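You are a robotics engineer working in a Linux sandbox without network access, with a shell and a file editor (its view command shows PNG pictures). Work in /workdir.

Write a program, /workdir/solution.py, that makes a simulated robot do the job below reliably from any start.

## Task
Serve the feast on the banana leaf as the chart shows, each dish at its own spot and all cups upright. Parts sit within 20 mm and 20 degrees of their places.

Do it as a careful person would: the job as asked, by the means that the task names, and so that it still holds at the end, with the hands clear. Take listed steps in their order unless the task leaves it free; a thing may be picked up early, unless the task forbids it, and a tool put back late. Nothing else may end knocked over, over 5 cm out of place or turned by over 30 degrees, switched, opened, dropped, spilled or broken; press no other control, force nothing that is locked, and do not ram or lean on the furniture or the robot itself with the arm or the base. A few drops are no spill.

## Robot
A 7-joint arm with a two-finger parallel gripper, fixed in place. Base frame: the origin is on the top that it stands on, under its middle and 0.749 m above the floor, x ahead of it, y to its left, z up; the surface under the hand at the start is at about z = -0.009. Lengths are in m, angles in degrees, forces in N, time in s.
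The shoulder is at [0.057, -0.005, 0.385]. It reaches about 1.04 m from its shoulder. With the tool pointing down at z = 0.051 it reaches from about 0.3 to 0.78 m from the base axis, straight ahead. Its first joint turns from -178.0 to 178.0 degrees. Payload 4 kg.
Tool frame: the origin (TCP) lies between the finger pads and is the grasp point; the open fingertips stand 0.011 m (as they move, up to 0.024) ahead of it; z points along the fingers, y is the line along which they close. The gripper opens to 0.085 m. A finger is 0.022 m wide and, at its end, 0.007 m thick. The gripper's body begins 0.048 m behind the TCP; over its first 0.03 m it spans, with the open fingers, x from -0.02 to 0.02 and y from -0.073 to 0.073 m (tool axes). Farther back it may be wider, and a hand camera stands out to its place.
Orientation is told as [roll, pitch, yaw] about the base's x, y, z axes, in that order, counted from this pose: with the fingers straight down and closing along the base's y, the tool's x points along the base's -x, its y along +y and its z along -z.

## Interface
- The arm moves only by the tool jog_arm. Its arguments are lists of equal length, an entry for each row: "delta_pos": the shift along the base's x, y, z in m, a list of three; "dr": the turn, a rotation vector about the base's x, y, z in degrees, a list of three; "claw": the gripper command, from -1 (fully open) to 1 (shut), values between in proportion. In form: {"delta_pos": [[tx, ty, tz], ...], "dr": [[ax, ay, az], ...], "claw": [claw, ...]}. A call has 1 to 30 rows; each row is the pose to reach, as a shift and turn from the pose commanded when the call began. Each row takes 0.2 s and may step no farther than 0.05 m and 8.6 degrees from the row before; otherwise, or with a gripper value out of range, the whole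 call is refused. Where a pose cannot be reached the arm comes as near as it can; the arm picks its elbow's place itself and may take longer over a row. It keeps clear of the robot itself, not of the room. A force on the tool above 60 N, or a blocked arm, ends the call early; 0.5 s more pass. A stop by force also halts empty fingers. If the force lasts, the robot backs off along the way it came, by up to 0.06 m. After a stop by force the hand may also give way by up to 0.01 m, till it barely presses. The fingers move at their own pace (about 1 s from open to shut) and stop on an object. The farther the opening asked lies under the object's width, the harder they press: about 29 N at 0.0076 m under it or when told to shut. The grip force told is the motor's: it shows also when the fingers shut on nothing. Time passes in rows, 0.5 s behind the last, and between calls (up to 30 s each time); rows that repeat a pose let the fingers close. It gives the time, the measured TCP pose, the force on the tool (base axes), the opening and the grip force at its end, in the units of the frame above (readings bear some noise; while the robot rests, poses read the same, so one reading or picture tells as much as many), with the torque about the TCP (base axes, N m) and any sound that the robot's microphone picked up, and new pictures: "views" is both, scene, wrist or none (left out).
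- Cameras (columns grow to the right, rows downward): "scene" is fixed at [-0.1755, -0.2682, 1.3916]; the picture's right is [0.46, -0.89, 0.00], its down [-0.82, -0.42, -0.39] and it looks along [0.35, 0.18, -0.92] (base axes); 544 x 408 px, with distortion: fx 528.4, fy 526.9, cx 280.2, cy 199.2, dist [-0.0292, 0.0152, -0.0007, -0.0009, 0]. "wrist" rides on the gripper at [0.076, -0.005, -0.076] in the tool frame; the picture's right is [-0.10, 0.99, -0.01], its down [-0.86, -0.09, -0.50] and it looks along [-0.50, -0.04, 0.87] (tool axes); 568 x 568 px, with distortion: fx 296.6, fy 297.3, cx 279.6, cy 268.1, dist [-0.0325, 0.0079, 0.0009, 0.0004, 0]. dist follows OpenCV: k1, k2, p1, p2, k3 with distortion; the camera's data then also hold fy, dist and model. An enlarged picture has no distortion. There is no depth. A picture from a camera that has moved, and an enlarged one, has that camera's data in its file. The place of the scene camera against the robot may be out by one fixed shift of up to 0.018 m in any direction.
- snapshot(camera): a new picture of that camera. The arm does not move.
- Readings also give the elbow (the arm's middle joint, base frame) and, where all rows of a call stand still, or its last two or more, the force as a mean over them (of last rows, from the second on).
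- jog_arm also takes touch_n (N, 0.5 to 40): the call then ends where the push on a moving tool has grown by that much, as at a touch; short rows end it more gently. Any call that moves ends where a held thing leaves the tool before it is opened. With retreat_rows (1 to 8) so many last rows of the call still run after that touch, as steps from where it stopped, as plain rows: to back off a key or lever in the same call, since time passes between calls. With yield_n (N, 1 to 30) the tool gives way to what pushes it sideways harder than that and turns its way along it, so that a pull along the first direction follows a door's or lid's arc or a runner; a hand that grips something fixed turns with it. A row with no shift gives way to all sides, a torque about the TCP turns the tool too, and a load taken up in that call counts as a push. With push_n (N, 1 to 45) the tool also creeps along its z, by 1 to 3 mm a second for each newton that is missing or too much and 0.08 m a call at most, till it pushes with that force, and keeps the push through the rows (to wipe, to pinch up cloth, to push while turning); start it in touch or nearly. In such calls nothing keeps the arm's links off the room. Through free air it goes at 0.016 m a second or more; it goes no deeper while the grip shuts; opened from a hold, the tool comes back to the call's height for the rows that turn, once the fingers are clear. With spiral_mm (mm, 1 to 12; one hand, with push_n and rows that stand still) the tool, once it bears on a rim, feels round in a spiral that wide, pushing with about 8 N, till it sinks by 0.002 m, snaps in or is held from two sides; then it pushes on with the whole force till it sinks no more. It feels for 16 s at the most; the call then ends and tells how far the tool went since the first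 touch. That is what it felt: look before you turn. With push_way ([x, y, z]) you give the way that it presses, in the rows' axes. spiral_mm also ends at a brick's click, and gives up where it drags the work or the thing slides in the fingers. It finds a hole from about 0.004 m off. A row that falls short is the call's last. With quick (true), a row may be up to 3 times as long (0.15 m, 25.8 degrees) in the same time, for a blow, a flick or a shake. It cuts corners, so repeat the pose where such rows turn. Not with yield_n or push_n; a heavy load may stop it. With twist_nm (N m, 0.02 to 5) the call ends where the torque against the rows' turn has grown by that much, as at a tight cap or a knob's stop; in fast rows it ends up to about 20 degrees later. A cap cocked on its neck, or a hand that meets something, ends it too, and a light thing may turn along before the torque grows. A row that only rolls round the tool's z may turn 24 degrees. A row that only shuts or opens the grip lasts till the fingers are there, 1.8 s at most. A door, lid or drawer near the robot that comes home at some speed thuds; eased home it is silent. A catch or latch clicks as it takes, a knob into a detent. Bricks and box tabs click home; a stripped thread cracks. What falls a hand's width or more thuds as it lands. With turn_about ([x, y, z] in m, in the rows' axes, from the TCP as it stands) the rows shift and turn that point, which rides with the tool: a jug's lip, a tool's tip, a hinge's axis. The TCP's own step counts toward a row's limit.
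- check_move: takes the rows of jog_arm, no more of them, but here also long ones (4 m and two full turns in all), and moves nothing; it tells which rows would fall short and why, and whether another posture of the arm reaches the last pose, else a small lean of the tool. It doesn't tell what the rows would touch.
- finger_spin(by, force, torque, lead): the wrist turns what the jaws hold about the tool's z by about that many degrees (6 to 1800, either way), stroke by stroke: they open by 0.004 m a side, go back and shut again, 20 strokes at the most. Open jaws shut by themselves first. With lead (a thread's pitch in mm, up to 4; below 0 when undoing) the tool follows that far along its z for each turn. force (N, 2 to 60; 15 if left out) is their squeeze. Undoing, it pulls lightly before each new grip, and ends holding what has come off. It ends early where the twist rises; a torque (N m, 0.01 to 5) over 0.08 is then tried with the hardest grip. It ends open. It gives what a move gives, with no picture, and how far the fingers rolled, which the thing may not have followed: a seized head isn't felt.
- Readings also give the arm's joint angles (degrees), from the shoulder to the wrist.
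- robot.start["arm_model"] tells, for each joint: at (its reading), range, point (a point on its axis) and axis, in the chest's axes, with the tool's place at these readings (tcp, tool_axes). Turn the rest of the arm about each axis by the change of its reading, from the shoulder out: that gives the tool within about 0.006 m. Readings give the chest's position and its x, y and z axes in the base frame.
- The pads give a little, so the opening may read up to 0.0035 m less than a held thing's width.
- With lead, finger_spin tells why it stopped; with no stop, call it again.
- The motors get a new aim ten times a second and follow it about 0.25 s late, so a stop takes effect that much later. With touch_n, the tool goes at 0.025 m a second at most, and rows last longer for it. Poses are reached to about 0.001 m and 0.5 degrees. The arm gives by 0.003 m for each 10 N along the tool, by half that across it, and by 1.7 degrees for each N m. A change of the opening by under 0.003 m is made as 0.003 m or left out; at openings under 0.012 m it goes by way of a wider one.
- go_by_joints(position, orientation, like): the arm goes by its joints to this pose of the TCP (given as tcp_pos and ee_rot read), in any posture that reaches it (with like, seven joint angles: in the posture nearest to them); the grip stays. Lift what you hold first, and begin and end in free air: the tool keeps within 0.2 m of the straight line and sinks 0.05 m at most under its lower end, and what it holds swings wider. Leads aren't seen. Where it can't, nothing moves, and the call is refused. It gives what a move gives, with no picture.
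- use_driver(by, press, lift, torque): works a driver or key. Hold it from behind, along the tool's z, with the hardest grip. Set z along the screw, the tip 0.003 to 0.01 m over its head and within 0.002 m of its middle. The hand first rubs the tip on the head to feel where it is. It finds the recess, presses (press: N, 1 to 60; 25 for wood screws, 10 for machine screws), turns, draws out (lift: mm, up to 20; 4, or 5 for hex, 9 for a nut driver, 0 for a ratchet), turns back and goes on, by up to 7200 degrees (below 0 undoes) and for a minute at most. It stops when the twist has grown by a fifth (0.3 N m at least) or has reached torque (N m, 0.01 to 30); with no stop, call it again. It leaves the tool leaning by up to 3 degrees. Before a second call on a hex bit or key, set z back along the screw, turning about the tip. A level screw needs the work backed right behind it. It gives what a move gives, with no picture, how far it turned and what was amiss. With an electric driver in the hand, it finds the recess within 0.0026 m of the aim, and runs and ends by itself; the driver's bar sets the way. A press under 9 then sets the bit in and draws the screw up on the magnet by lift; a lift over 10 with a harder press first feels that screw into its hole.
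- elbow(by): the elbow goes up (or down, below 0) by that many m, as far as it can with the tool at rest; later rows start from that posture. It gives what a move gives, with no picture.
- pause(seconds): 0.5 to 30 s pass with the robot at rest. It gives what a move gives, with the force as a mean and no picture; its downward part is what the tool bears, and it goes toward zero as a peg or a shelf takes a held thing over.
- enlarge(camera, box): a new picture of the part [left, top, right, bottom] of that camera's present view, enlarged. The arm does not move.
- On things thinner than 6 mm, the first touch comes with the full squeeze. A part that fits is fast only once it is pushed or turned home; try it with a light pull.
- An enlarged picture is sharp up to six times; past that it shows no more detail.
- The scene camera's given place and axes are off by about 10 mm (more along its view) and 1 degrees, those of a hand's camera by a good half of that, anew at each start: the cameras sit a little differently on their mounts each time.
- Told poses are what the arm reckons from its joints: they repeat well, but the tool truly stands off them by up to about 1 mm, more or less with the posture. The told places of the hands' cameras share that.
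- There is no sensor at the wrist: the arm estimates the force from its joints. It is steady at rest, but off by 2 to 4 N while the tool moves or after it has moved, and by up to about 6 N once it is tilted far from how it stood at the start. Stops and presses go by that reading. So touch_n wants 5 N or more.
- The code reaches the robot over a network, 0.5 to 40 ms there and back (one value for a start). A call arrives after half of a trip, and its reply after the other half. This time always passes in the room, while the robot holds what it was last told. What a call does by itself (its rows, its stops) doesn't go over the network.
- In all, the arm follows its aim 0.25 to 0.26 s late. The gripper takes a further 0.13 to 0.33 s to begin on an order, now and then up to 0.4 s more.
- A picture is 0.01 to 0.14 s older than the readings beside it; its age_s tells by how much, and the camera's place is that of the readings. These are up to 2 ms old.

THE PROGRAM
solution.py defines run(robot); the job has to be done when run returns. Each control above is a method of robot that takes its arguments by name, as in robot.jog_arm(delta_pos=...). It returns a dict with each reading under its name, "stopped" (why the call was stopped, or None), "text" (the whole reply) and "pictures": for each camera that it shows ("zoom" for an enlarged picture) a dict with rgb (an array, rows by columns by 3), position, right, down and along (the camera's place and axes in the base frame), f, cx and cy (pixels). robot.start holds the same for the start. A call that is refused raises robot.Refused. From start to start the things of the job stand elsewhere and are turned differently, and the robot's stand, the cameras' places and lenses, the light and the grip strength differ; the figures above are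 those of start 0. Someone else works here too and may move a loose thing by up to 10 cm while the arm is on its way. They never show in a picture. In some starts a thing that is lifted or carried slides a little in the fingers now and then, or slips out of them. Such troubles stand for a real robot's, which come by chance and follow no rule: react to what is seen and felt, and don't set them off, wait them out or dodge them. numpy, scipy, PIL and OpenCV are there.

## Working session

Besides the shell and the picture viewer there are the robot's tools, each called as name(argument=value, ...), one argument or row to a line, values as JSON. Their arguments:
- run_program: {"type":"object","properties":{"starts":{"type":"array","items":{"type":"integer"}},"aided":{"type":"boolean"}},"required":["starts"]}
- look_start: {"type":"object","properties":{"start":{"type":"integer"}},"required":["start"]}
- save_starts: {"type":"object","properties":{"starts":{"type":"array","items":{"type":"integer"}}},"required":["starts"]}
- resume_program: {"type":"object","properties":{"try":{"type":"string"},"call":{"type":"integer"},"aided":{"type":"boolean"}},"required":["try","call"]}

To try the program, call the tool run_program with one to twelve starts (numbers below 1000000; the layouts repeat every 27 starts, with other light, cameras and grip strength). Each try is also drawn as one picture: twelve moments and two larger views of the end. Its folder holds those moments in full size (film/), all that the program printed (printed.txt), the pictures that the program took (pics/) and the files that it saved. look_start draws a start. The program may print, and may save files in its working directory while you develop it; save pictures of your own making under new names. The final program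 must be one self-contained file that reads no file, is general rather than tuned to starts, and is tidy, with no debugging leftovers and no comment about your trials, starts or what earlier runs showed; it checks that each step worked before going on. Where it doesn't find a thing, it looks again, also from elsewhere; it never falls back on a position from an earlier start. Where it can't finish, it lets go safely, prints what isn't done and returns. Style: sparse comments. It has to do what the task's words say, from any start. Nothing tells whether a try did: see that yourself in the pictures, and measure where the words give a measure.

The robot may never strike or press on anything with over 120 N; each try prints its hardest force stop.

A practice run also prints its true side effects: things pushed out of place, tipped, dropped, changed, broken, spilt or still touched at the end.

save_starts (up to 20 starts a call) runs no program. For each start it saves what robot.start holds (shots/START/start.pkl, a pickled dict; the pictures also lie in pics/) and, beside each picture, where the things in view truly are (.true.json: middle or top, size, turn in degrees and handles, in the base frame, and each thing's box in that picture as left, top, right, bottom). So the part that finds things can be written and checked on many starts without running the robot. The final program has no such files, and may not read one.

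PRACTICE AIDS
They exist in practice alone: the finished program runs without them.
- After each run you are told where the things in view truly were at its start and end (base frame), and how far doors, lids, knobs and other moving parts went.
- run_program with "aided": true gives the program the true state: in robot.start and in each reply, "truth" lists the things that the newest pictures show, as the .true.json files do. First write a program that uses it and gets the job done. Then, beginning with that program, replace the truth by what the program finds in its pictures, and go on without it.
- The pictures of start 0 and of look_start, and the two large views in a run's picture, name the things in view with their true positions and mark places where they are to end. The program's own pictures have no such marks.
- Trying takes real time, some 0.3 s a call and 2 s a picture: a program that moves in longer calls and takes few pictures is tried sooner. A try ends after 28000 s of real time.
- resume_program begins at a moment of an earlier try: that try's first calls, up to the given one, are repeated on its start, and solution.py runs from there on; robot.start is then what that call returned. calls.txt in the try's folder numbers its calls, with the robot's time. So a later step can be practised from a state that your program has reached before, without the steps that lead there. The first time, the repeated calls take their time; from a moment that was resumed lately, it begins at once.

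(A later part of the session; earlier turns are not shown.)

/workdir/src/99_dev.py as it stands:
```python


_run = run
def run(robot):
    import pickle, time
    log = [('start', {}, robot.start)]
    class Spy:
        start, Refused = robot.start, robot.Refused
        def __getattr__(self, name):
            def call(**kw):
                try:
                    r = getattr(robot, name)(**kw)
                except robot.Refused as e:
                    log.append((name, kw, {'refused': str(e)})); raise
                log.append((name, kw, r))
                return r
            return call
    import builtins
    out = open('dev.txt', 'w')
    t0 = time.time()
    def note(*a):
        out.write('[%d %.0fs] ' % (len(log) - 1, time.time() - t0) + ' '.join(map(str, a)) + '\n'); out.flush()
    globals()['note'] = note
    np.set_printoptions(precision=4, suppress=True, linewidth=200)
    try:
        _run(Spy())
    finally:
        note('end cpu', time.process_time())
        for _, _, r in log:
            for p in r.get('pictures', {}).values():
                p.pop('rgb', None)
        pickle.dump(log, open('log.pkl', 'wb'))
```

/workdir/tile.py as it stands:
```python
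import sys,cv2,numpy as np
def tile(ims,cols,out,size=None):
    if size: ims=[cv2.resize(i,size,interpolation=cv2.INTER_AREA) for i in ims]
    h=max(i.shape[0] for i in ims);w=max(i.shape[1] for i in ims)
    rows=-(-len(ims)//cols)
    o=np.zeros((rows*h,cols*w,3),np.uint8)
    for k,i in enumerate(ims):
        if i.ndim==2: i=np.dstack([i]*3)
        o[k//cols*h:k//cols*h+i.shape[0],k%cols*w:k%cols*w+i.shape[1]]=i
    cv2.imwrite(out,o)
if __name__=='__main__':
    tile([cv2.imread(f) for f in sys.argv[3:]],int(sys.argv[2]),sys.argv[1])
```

View /workdir/tmp/t.png

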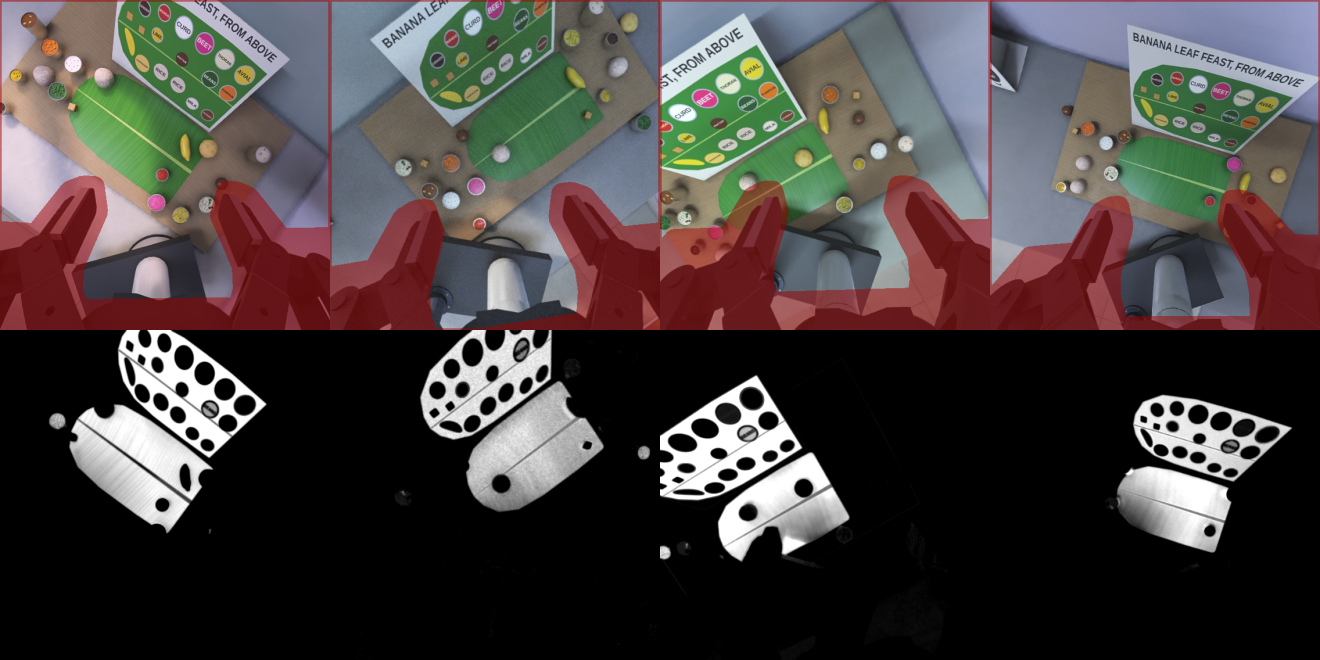

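```bash
cd /workdir && ls -la . src runs tmp | head -120 && cat build.sh dev.py fake.py
```

```text
.:
total 96
drwxr-xr-x 10 agent agent  4096 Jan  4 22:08 .
drwxr-xr-x 22 root  root   4096 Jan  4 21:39 ..
drwxr-xr-x  2 agent agent  4096 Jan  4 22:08 __pycache__
-rwxr-xr-x  1 agent agent   237 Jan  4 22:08 build.sh
-rw-r--r--  1 agent agent  1626 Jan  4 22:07 dev.py
drwxr-xr-x  2 agent agent  4096 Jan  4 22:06 exp
-rw-r--r--  1 agent agent  1300 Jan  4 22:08 fake.py
drwxr-xr-x  2 agent agent  4096 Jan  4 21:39 pics
drwxr-xr-x 12 agent agent  4096 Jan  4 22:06 runs
drwxr-xr-x 37 agent agent  4096 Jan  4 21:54 shots
-rw-r--r--  1 agent agent 32919 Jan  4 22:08 solution.py
drwxr-xr-x  2 agent agent  4096 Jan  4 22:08 src
drwxr-xr-x  3 agent agent  4096 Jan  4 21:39 start0
-rw-r--r--  1 agent agent   548 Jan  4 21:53 tile.py
drwxr-xr-x  2 agent agent  4096 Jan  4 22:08 tmp

runs:
total 48
drwxr-xr-x 12 agent agent 4096 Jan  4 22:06 .
drwxr-xr-x 10 agent agent 4096 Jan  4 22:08 ..
drwxr-xr-x  3 agent agent 4096 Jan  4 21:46 002_start1
drwxr-xr-x  4 agent agent 4096 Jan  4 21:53 004_start0
drwxr-xr-x  4 agent agent 4096 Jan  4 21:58 006_start0
drwxr-xr-x  4 agent agent 4096 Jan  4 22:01 007_start27
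drwxr-xr-x  4 agent agent 4096 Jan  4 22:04 008_start2
drwxr-xr-x  4 agent agent 4096 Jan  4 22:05 009_start2
drwxr-xr-x  4 agent agent 4096 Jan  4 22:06 010_start34
drwxr-xr-x  4 agent agent 4096 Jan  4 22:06 010_start40
drwxr-xr-x  4 agent agent 4096 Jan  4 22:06 010_start41
drwxr-xr-x  4 agent agent 4096 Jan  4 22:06 010_start46

src:
total 60
drwxr-xr-x  2 agent agent 4096 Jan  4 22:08 .
drwxr-xr-x 10 agent agent 4096 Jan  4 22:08 ..
-rw-r--r--  1 agent agent  612 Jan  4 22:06 00_head.py
-rw-r--r--  1 agent agent 6530 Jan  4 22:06 10_geometry.py
-rw-r--r--  1 agent agent 5811 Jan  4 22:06 20_camera.py
-rw-r--r--  1 agent agent 4472 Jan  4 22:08 30_room.py
-rw-r--r--  1 agent agent 7082 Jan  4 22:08 50_arm.py
-rw-r--r--  1 agent agent 5062 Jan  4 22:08 60_travel.py
-rw-r--r--  1 agent agent 2300 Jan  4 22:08 70_task.py
-rw-r--r--  1 agent agent 1050 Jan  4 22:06 99_dev.py

tmp:
total 32968
drwxr-xr-x  2 agent agent     4096 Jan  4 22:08 .
drwxr-xr-x 10 agent agent     4096 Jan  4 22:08 ..
-rw-r--r--  1 agent agent 10651904 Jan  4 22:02 P.pkl
-rw-r--r--  1 agent agent      716 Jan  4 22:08 a.py
-rw-r--r--  1 agent agent      675 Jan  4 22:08 b.py
-rw-r--r--  1 agent agent     4156 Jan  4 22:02 cal.py
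-rw-r--r--  1 agent agent      709 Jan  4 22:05 g.py
-rw-r--r--  1 agent agent     2791 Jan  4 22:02 ik.py
-rw-r--r--  1 agent agent  2969937 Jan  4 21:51 sc0.png
-rw-r--r--  1 agent agent  2989659 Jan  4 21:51 sc12.png
-rw-r--r--  1 agent agent  3808314 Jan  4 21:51 sc16.png
-rw-r--r--  1 agent agent  2691462 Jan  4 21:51 sc20.png
-rw-r--r--  1 agent agent  2819320 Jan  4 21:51 sc24.png
-rw-r--r--  1 agent agent  4021288 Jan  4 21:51 sc4.png
-rw-r--r--  1 agent agent  2949970 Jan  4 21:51 sc8.png
-rw-r--r--  1 agent agent   806317 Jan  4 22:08 t.png
#!/bin/bash
# build.sh [final]
cd /workdir
if [ "$1" = final ]; then cat src/[0-8]*.py | grep -v '# DEV' > solution.py; else cat src/[0-8]*.py $EXTRA src/99_dev.py > solution.py; fi
python3 -m py_compile solution.py && wc -l solution.py
import json,glob,cv2,numpy as np,os
from tile import tile
np.set_printoptions(precision=4,suppress=True,linewidth=200)
def load(f):
    d=json.load(open(f[:-4]+'.json'))
    d={k:(np.array(v) if isinstance(v,list) else v) for k,v in d.items()}
    d['rgb']=cv2.imread(f)[...,::-1].copy()
    return d
def pics(run,kind='wrist'):
    return [load(f) for f in sorted(glob.glob(f'{run}/pics/*{kind}.png'))]
def truth(s):
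    return json.load(open(f'/workdir/shots/{s%27}/pics/000_scene.true.json'))['things']
import pickle
def source(*extra):
    g={'note':print,'__name__':'__main__'}
    for f in sorted(glob.glob('/workdir/src/[0-8]*.py'))+list(extra):
        exec(compile(open(f).read(),f,'exec'),g)
    return g
def log_of(run):
    L=pickle.load(open(run+'/log.pkl','rb'))
    for kind in ('wrist','zoom'):
        fs=iter(sorted(glob.glob(f'{run}/pics/*{kind}.png'),key=lambda f:int(os.path.basename(f).split('_')[0])))
        for n,kw,r in L:
            if kind in r.get('pictures',{}): r['pictures'][kind]['file']=next(fs,None)
    return L
def views_of(run,S,mount=np.eye(4),upto=10**9,since=1):
    V=[]
    for k,(n,kw,r) in enumerate(log_of(run)):
        if 'tcp_pos' in r: last=r
        for kind in ('wrist','zoom'):
            if since<=k<=upto and kind in r.get('pictures',{}):
                p=r['pictures'][kind];p['rgb']=cv2.imread(p['file'])[...,::-1].copy()
                tool=S['pose'](last['tcp_pos'],S['Rotation'].from_euler('xyz',last['ee_rot'],degrees=True).as_matrix()@S['TOLD_ZERO'])
                v=S['View'](p,tool,last['gripper_width'],mount);v.call=k;v.reply=r;V.append(v)
    return V
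"""Kinematic stand-in for the robot, for planner tests."""
from dev import *
class Fake:
    class Refused(Exception): pass
    def __init__(s,S,start):
        s.S=S;s.start=start;s.K=S['Kinematics'](start);s.q=np.radians(start['joint angles']);s.T=s.K.forward(s.q[None])[0][0];s.t=0;s.w=0.085;s.joints=0
    def reply(s):
        S=s.S;T=s.K.forward(s.q[None])[0][0]
        return {'stopped':None,'t':s.t,'text':'','tcp_pos':T[:3,3].tolist(),'ee_rot':S['Rotation'].from_matrix(T[:3,:3]@S['TOLD_ZERO']).as_euler('xyz',degrees=True).tolist(),'joint angles':np.degrees(s.q).tolist(),'gripper_width':s.w,'gripper_force':0,'pictures':s.start['pictures']}
    def jog_arm(s,delta_pos,dr,claw,**k):
        S=s.S;W=S['pose'](s.T[:3,3]+np.array(delta_pos),S['turn'](np.radians(dr))@s.T[:3,:3])
        d,a=S['gap_between'](np.concatenate([s.T[None],W[:-1]]),W);assert d.max()<0.05 and a.max()<np.radians(8.6),(d.max(),np.degrees(a.max()))
        for T in W: s.q=s.K.solve(s.q[None],T[None],10)[0][0]
        s.T=W[-1];s.t+=0.5+0.2*len(W);return s.reply()
    def go_by_joints(s,position,orientation,like):
        s.t+=abs(np.degrees(s.q)-like).max()/20;s.q=np.radians(like);s.T=s.K.forward(s.q[None])[0][0];s.joints+=1;return s.reply()
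    def check_move(s,**k): return {'text':'every row is in reach'}
```

```bash
cd /workdir && cat src/00_head.py src/10_geometry.py src/20_camera.py src/30_room.py
```

```text
"""Serve the banana leaf feast as its chart shows."""
from dataclasses import dataclass, field, replace
from functools import cached_property
from itertools import combinations, product

import cv2
import numpy as np
from scipy.optimize import least_squares, linear_sum_assignment
from scipy.spatial.transform import Rotation

X, Y, Z = np.eye(3)
PIVOT = np.array([0.06, 0.0, 0.0])  # foot of the arm's first axis
DOWN = np.diag([1.0, -1.0, -1.0])  # fingers down, camera toward +x
TOLD_ZERO = np.diag([-1.0, 1.0, -1.0])
FULL_OPEN = 0.085
HIGH = 0.38


class Trouble(Exception):
    """A step did not work."""


# ---------------------------------------------------------------- geometry

def norm(v):
    return np.linalg.norm(v, axis=-1)


def unit(v):
    return v / np.maximum(norm(v), 1e-12)[..., None]


def dot(a, b):
    return np.sum(a * b, axis=-1)


def heading(angle):
    return np.stack([np.cos(angle), np.sin(angle), np.zeros_like(angle)], -1)


def bearing(v):
    return np.arctan2(v[..., 1], v[..., 0])


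def turn(vector):
    vector = np.array(vector, float)
    return Rotation.from_rotvec(vector.reshape(-1, 3)).as_matrix().reshape(vector.shape + (3,))


def turn_vector(matrix):
    flat = np.array(matrix).reshape(-1, 3, 3)
    return Rotation.from_matrix(flat).as_rotvec().reshape(matrix.shape[:-1])


def about(axis, angle):
    return turn(np.asarray(angle)[..., None] * axis)


def pose(place, axes=np.eye(3)):
    place = np.asarray(place)
    out = np.zeros(np.broadcast_shapes(place.shape[:-1], axes.shape[:-2]) + (4, 4))
    out[..., :3, :3], out[..., :3, 3], out[..., 3, 3] = axes, place, 1
    return out


def pos(frame):
    return frame[..., :3, 3]


def rot(frame):
    return frame[..., :3, :3]


def shifted(frame, by):
    return pose(pos(frame) + by, rot(frame))


def at_height(frame, z):
    return shifted(frame, (z - pos(frame)[..., 2])[..., None] * Z)


def backed(frame, by):
    return shifted(frame, -by * frame[..., :3, 2])


def apply(frame, points):
    return points @ rot(frame).swapaxes(-1, -2) + pos(frame)[..., None, :]


def gap_between(a, b):
    return norm(pos(b) - pos(a)), norm(turn_vector(rot(b) @ rot(a).swapaxes(-1, -2)))


def fractions(distance, angle, step):
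    count = int(max(np.max(distance) / step, np.max(angle) / np.radians(7.5))) + 1
    return np.arange(1, count + 1)[:, None] / count


def line(a, b, step=0.04):
    """Poses on the straight way from a to b; a and b may be stacks."""
    part = fractions(*gap_between(a, b), step)
    spin = turn_vector(rot(b) @ rot(a).swapaxes(-1, -2))[..., None, :]
    return pose(pos(a)[..., None, :] + part * (pos(b) - pos(a))[..., None, :],
                turn(part * spin) @ rot(a)[..., None, :, :])


def lean_to(way):
    """Rotation vector that takes straight down to the given way."""
    return unit(np.cross(-Z, way)) * np.arccos(np.clip(-way[..., 2:], -1, 1))


def to_polar(frame):
    """Bearing, radius and height about the first axis; lean (two numbers); wrist roll."""
    out = pos(frame) - PIVOT
    local = about(Z, -bearing(out)) @ rot(frame)
    lean = lean_to(local[..., 2])
    roll = bearing((turn(-lean) @ local)[..., 0])
    return np.stack([bearing(out), norm(out[..., :2]), out[..., 2],
                     lean[..., 0], lean[..., 1], roll], -1)


def from_polar(polar):
    angle, radius, z, lean_x, lean_y, roll = np.moveaxis(np.asarray(polar, float), -1, 0)
    lean = turn(np.stack([lean_x, lean_y, 0 * z], -1))
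    return pose(PIVOT + radius[..., None] * heading(angle) + z[..., None] * Z,
                about(Z, angle) @ lean @ about(Z, roll) @ DOWN)


def arc(a, b, step=0.04, tuck=0.0):
    """Poses on a swing round the base that never rolls the wrist through its end stop."""
    first, last = to_polar(a)[..., None, :], to_polar(b)[..., None, :]

    def along(part):
        polar = first + part * (last - first)
        polar[..., 1] += tuck * np.sin(np.pi * part[:, 0]) * (0.33 - polar[..., 1])
        return from_polar(polar)

    rough = along(np.linspace(0, 1, 9)[:, None])
    distance, angle = gap_between(rough[..., :-1, :, :], rough[..., 1:, :, :])
    return along(fractions(8 * distance, 8 * angle, step))


def joined(*legs):
    stack = np.broadcast_shapes(*(leg.shape[:-3] for leg in legs))
    return np.concatenate([np.broadcast_to(leg, stack + leg.shape[-3:]) for leg in legs], -3)


def outside(*excesses):
    """Signed distance to a box or cylinder, from the excess over each of its bounds."""
    excess = np.stack(np.broadcast_arrays(*excesses))
    return np.sqrt(np.sum(np.maximum(excess, 0) ** 2, 0)) + np.minimum(excess.max(0), 0)


# ---------------------------------------------------------------- the robot's shape

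def tip_ahead(opening):
    """How far the fingertips stand ahead of the TCP."""
    return np.sqrt(0.0575 ** 2 - (opening / 2 - 0.0057) ** 2) - 0.033


def hand_parts(opening):
    """The hand as tapered blocks, each given by its eight corners in tool axes."""
    pad, tip = opening / 2, tip_ahead(opening)
    finger = [(tip, -0.011, 0.011, pad, pad + 0.007),
              (tip - 0.006, -0.011, 0.011, pad, pad + 0.013),
              (tip - 0.037, -0.011, 0.011, pad, pad + 0.014),
              (tip - 0.044, -0.02, 0.02, pad, pad + 0.031),
              (-0.072, -0.02, 0.02, 0.35 * pad, 0.065 + 0.2 * pad),
              (-0.1, -0.02, 0.02, 0.0, 0.072)]
    other = [(z, x0, x1, -y0, -y1) for z, x0, x1, y0, y1 in finger]
    palm = [(-0.06, -0.03, 0.03, -0.02, 0.02), (-0.085, -0.038, 0.038, -0.04, 0.04)]
    plug = [(z, -0.057, -0.03, -0.022, 0.022) for z in (-0.08, -0.125)]
    camera = [(z, 0.06, 0.1, -0.02, 0.02) for z in (-0.068, -0.115)]
    collar = [(z, -0.04, 0.073, -0.048, 0.048) for z in (-0.13, -0.165)]
    return [np.array([(x, y, z) for z, x0, x1, y0, y1 in ends for x in (x0, x1) for y in (y0, y1)])
            for part in (finger, other, palm, plug, camera, collar) for ends in zip(part, part[1:])]


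def hand_points(opening, spacing):
    """Points on the hand's surface; the spacing grows with the distance from the tips."""
    points = []
    for corners in hand_parts(opening):
        block = corners.reshape(2, 2, 2, 3)
        step = spacing * (1 + 25 * (tip_ahead(opening) - corners[0, 2]))
        counts = [int(np.ceil(norm(np.diff(block, axis=k)).max() / step)) + 1 for k in range(3)]
        blend = [np.linspace([1, 0], [0, 1], count) for count in counts]
        shell = np.ones(counts, bool)
        shell[1:-1, 1:-1, 1:-1] = False
        points.append(np.einsum('ai,bj,ck,ijkn->abcn', *blend, block)[shell])
    return np.unique(np.vstack(points).round(4), axis=0)


def post_clearance(points):
    return norm(points[..., :2] - (-0.057, 0.17)) - 0.03


def body_clearance(points):
    """Distance to the robot's own plate, pedestal, column and camera post."""
    x, y, z = np.moveaxis(points, -1, 0)
    return np.min([outside(abs(x - 0.015) - 0.106, abs(y - 0.0425) - 0.173, abs(z - 0.085) - 0.017),
                   outside(np.hypot(x, y) - 0.105, z - 0.08),
                   outside(np.hypot(x - PIVOT[0], y) - 0.05, z - 0.44),
                   post_clearance(points)], 0)


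# ---------------------------------------------------------------- pictures

def lookup(image, pixels):
    flat = np.ascontiguousarray(pixels, np.float32).reshape(-1, 2)
    rows = np.pad(flat, ((0, 512 - len(flat) % 512), (0, 0))).reshape(-1, 512, 2)
    values = cv2.remap(image, rows, None, cv2.INTER_LINEAR, borderMode=cv2.BORDER_REPLICATE)
    return values.reshape((-1,) + image.shape[2:])[:len(flat)].reshape(pixels.shape[:-1] + image.shape[2:])


def disc(radius):
    return cv2.getStructuringElement(cv2.MORPH_ELLIPSE, (2 * radius + 1,) * 2)


def greenness(tone):
    return tone[..., 1] - np.maximum(tone[..., 0], tone[..., 2])


class View:
    """A picture of the hand's camera, with the place from which it was taken."""

    def __init__(self, picture, tool, opening, mount):
        self.rgb = picture['rgb']
        self.focal = np.array([picture['f'], picture.get('fy', picture['f'])])
        self.middle = np.array([picture['cx'], picture['cy']]) - 0.5
        self.lens = np.array(picture.get('dist', np.zeros(5)), float)
        axes = np.c_[picture['right'], picture['down'], picture['along']]
        self.told = pose(picture['position'], turn(turn_vector(axes)))
        self.frame = self.told @ mount
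        self.tool = tool
        self.clear = np.pad(np.ones(np.subtract(self.rgb.shape[:2], 6), np.float32), 3)
        for corners in hand_parts(opening):
            if corners[0, 2] > -0.065:
                self.cover(apply(tool, corners), 16 if np.allclose(mount, np.eye(4)) else 3)

    @cached_property
    def tone(self):
        """Logarithm of the colours, so that differences do not depend on the light."""
        return np.log(cv2.GaussianBlur(self.rgb.astype(np.float32), (0, 0), 0.6) + 12)

    @property
    def eye(self):
        return pos(self.frame)

    def cover(self, points, margin):
        hull = cv2.convexHull(self.project(points).round().astype(np.int32))
        cv2.fillConvexPoly(self.clear, hull, 0)
        cv2.polylines(self.clear, [hull], True, 0, 2 * margin)

    def project(self, points):
        local = (points - self.eye) @ rot(self.frame)
        depth = np.maximum(local[..., 2], 0.05 * norm(local))
        x, y = local[..., 0] / depth, local[..., 1] / depth
        k1, k2, p1, p2, k3 = self.lens
        r2 = np.minimum(x * x + y * y, 4)
        gain = 1 + r2 * (k1 + r2 * (k2 + r2 * k3)) + 2 * p1 * y + 2 * p2 * x
        return np.stack([x * gain + p2 * r2, y * gain + p1 * r2], -1) * self.focal + self.middle

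    def local_rays(self, pixels):
        bent = ((pixels - self.middle) / self.focal).reshape(-1, 1, 2)
        flat = cv2.undistortPoints(bent, np.eye(3), self.lens)[:, 0]
        return unit(np.c_[flat, np.ones(len(flat))])

    def sees(self, points):
        return lookup(self.clear, self.project(points)) > 0.99

    def sample(self, points):
        """The tone at these points, and whether they are in sight."""
        pixels = self.project(points)
        return lookup(self.tone, pixels), lookup(self.clear, pixels) > 0.99

    @cached_property
    def features(self):
        """Rays and descriptors of key points, and whether each lies amid green."""
        sift = cv2.SIFT_create(900, contrastThreshold=0.02, enable_precise_upscale=True)
        keys, codes = sift.detectAndCompute(cv2.cvtColor(self.rgb, cv2.COLOR_RGB2GRAY),
                                            self.clear.astype(np.uint8))
        if len(keys) < 2:
            return None
        pixels = np.array([key.pt for key in keys])
        green = cv2.blur((greenness(self.tone) > 0.2).astype(np.float32), (61, 61))
        return self.local_rays(pixels), codes, lookup(green, pixels) > 0.25


class Matches:
    """Key points that were found again in a second view."""

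    def __init__(self, views):
        rows = []
        usable = [(k, view.features) for k, view in enumerate(views) if view.features]
        for (i, (rays_i, codes_i, green)), (j, (rays_j, codes_j, _)) in combinations(usable, 2):
            if norm(views[i].eye - views[j].eye) > 0.05:
                rows += [(i, j, green[a.queryIdx], *rays_i[a.queryIdx], *rays_j[a.trainIdx])
                         for a, b in cv2.BFMatcher().knnMatch(codes_i, codes_j, k=2)
                         if a.distance < 0.78 * b.distance]
        self.rows = np.reshape(rows, (-1, 9))
        self.told = np.array([view.told for view in views])
        self.rows = self.rows[abs(self.misses(np.eye(4))) < 0.04]

    def rays(self, mount):
        for side in range(2):
            frames = (self.told @ mount)[self.rows[:, side].astype(int)]
            yield pos(frames), dot(rot(frames), self.rows[:, None, 3 + 3 * side:6 + 3 * side])

    def misses(self, mount):
        """The angles by which paired rays fail to meet."""
        (eye_a, a), (eye_b, b) = self.rays(mount)
        base = eye_b - eye_a
        return dot(np.cross(a, b), base) / np.hypot(norm(np.cross(base, a)), norm(np.cross(base, b)))

    def best_mount(self):
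        """The correction to the camera's told seat on the hand that makes the rays meet."""
        def misfit(x):
            return np.r_[self.misses(pose(x[:3], turn(x[3:]))) / 0.0012, x / 0.01]

        x = np.zeros(6)
        for loss in ('soft_l1', 'cauchy'):
            x = least_squares(misfit, x, loss=loss, x_scale=0.01).x
        return pose(x[:3], turn(x[3:]))

    def points(self, mount):
        """Where the rays meet, and which of these points lie amid green."""
        (eye_a, a), (eye_b, b) = self.rays(mount)
        normal = np.cross(a, b)
        depth = dot(np.cross(eye_b - eye_a, b), normal) / np.maximum(dot(normal, normal), 1e-9)
        good = (abs(self.misses(mount)) < 0.003) & (norm(normal) > 0.15) & (depth > 0.1) & (depth < 1.2)
        return (eye_a + a * depth[:, None])[good], self.rows[good, 2] > 0


# ---------------------------------------------------------------- chart, leaf and board

class Sheet:
    """A grid of points in the x-y plane of a frame, on which pictures are laid."""

    def __init__(self, frame, low, high, step):
        self.frame, self.low, self.step = frame, np.array(low), step
        x, y = np.meshgrid(np.arange(low[0], high[0], step), np.arange(low[1], high[1], step))
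        self.points = apply(frame, np.stack([x, y, 0 * x], -1))

    def local(self, cells):
        flat = self.low + self.step * np.asarray(cells, float)
        return np.concatenate([flat, 0 * flat[..., :1]], -1)

    def vote(self, views, test):
        """Where most of the views that see a point pass the test on its tone."""
        total = 0
        for view in views:
            tone, seen = view.sample(self.points)
            total = total + np.where(test(tone), 1, -1) * seen
        return total > 0


def blobs(mask):
    found = cv2.findContours(mask.astype(np.uint8), cv2.RETR_EXTERNAL, cv2.CHAIN_APPROX_NONE)[0]
    return sorted(found, key=cv2.contourArea, reverse=True)


def is_green(tone):
    return greenness(tone) > 0.2


def chart_plane(points):
    """A frame on the leaning plane that holds most points: x to the right, y up the slope."""
    points = points[(points[:, 2] > 0.04) & (points[:, 2] < 0.35)]
    if len(points) < 15:
        raise Trouble('the chart is not in sight')
    a, b, c = points[np.random.default_rng(0).integers(len(points), size=(3, 400))]
    normals = unit(np.cross(b - a, c - a))
    near = abs(dot(points - a[:, None], normals[:, None])) < 0.005
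    leaning = (abs(normals[:, 2]) < 0.9) & (abs(normals[:, 2]) > 0.1)
    points = points[near[np.argmax(near.sum(1) * leaning)]]
    if len(points) < 15:
        raise Trouble('the chart is not in sight')
    middle = points.mean(0)
    normal = np.linalg.svd(points - middle, full_matrices=False)[2][2]
    normal *= np.sign(normal[2])
    right = unit(np.cross(Z, normal))
    up = np.cross(normal, right)
    return pose(middle - up * middle[2] / up[2], np.c_[right, up, normal])


class Chart:
    """Where the chart stands, and the outline of the leaf that is drawn on it."""

    def __init__(self, views, points):
        self.frame = chart_plane(points)
        sheet = Sheet(self.frame, (-0.4, 0.015), (0.4, 0.36), 0.002)
        green = blobs(cv2.morphologyEx(sheet.vote(views, is_green).astype(np.uint8), cv2.MORPH_CLOSE, disc(3)))
        if not green or cv2.contourArea(green[0]) * sheet.step ** 2 < 0.02:
            raise Trouble('the chart is not in sight')
        drawn = sheet.local(green[0][:, 0])
        self.low, self.high = drawn.min(0), drawn.max(0)
        self.middle = apply(self.frame, (self.low + self.high) / 2)[0]
        self.right = self.frame[:3, 0]
        self.back = np.cross(Z, self.right)

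    def behind_foot(self, points):
        return (points - pos(self.frame)) @ self.back

    def clearance(self, points):
        half = max((self.high[0] - self.low[0]) / 2, 0.17) + 0.013
        return outside((points - pos(self.frame)) @ self.frame[:3, 2],
                       abs((points - self.middle) @ self.right) - half, points[..., 2] - 0.29)

    def leaf_guess(self, views):
        """Points round the green patch that lies on the table before the chart."""
        sheet = Sheet(pose(0.007 * Z), (-0.3, -0.9), (1.0, 0.9), 0.003)
        green = sheet.vote(views, is_green) & (self.behind_foot(sheet.points) < 0)
        green = cv2.morphologyEx(green.astype(np.uint8), cv2.MORPH_CLOSE, disc(3))
        green = blobs(cv2.morphologyEx(cv2.fillPoly(green, blobs(green), 1), cv2.MORPH_OPEN, disc(10)))
        if not green or cv2.contourArea(green[0]) * sheet.step ** 2 < 0.03:
            raise Trouble('the leaf is not in sight')
        return apply(sheet.frame, sheet.local(cv2.convexHull(green[0])[:, 0]))


class Room:
    """What the arm has to keep clear of, as far as it is known."""

    def __init__(self):
        self.chart = None

    def clearance(self, points):
        if not self.chart:
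            return points[..., 2] - 0.1
        return np.minimum(self.chart.clearance(points), 0.16 - self.chart.behind_foot(points))

    def stray(self, points):
        """How far the points are out beyond the ends of the work, where a wall may stand."""
        if not self.chart:
            return 0 * points[..., 0]
        return np.maximum(0, abs((points - self.chart.middle) @ self.chart.right) - 0.52)
```

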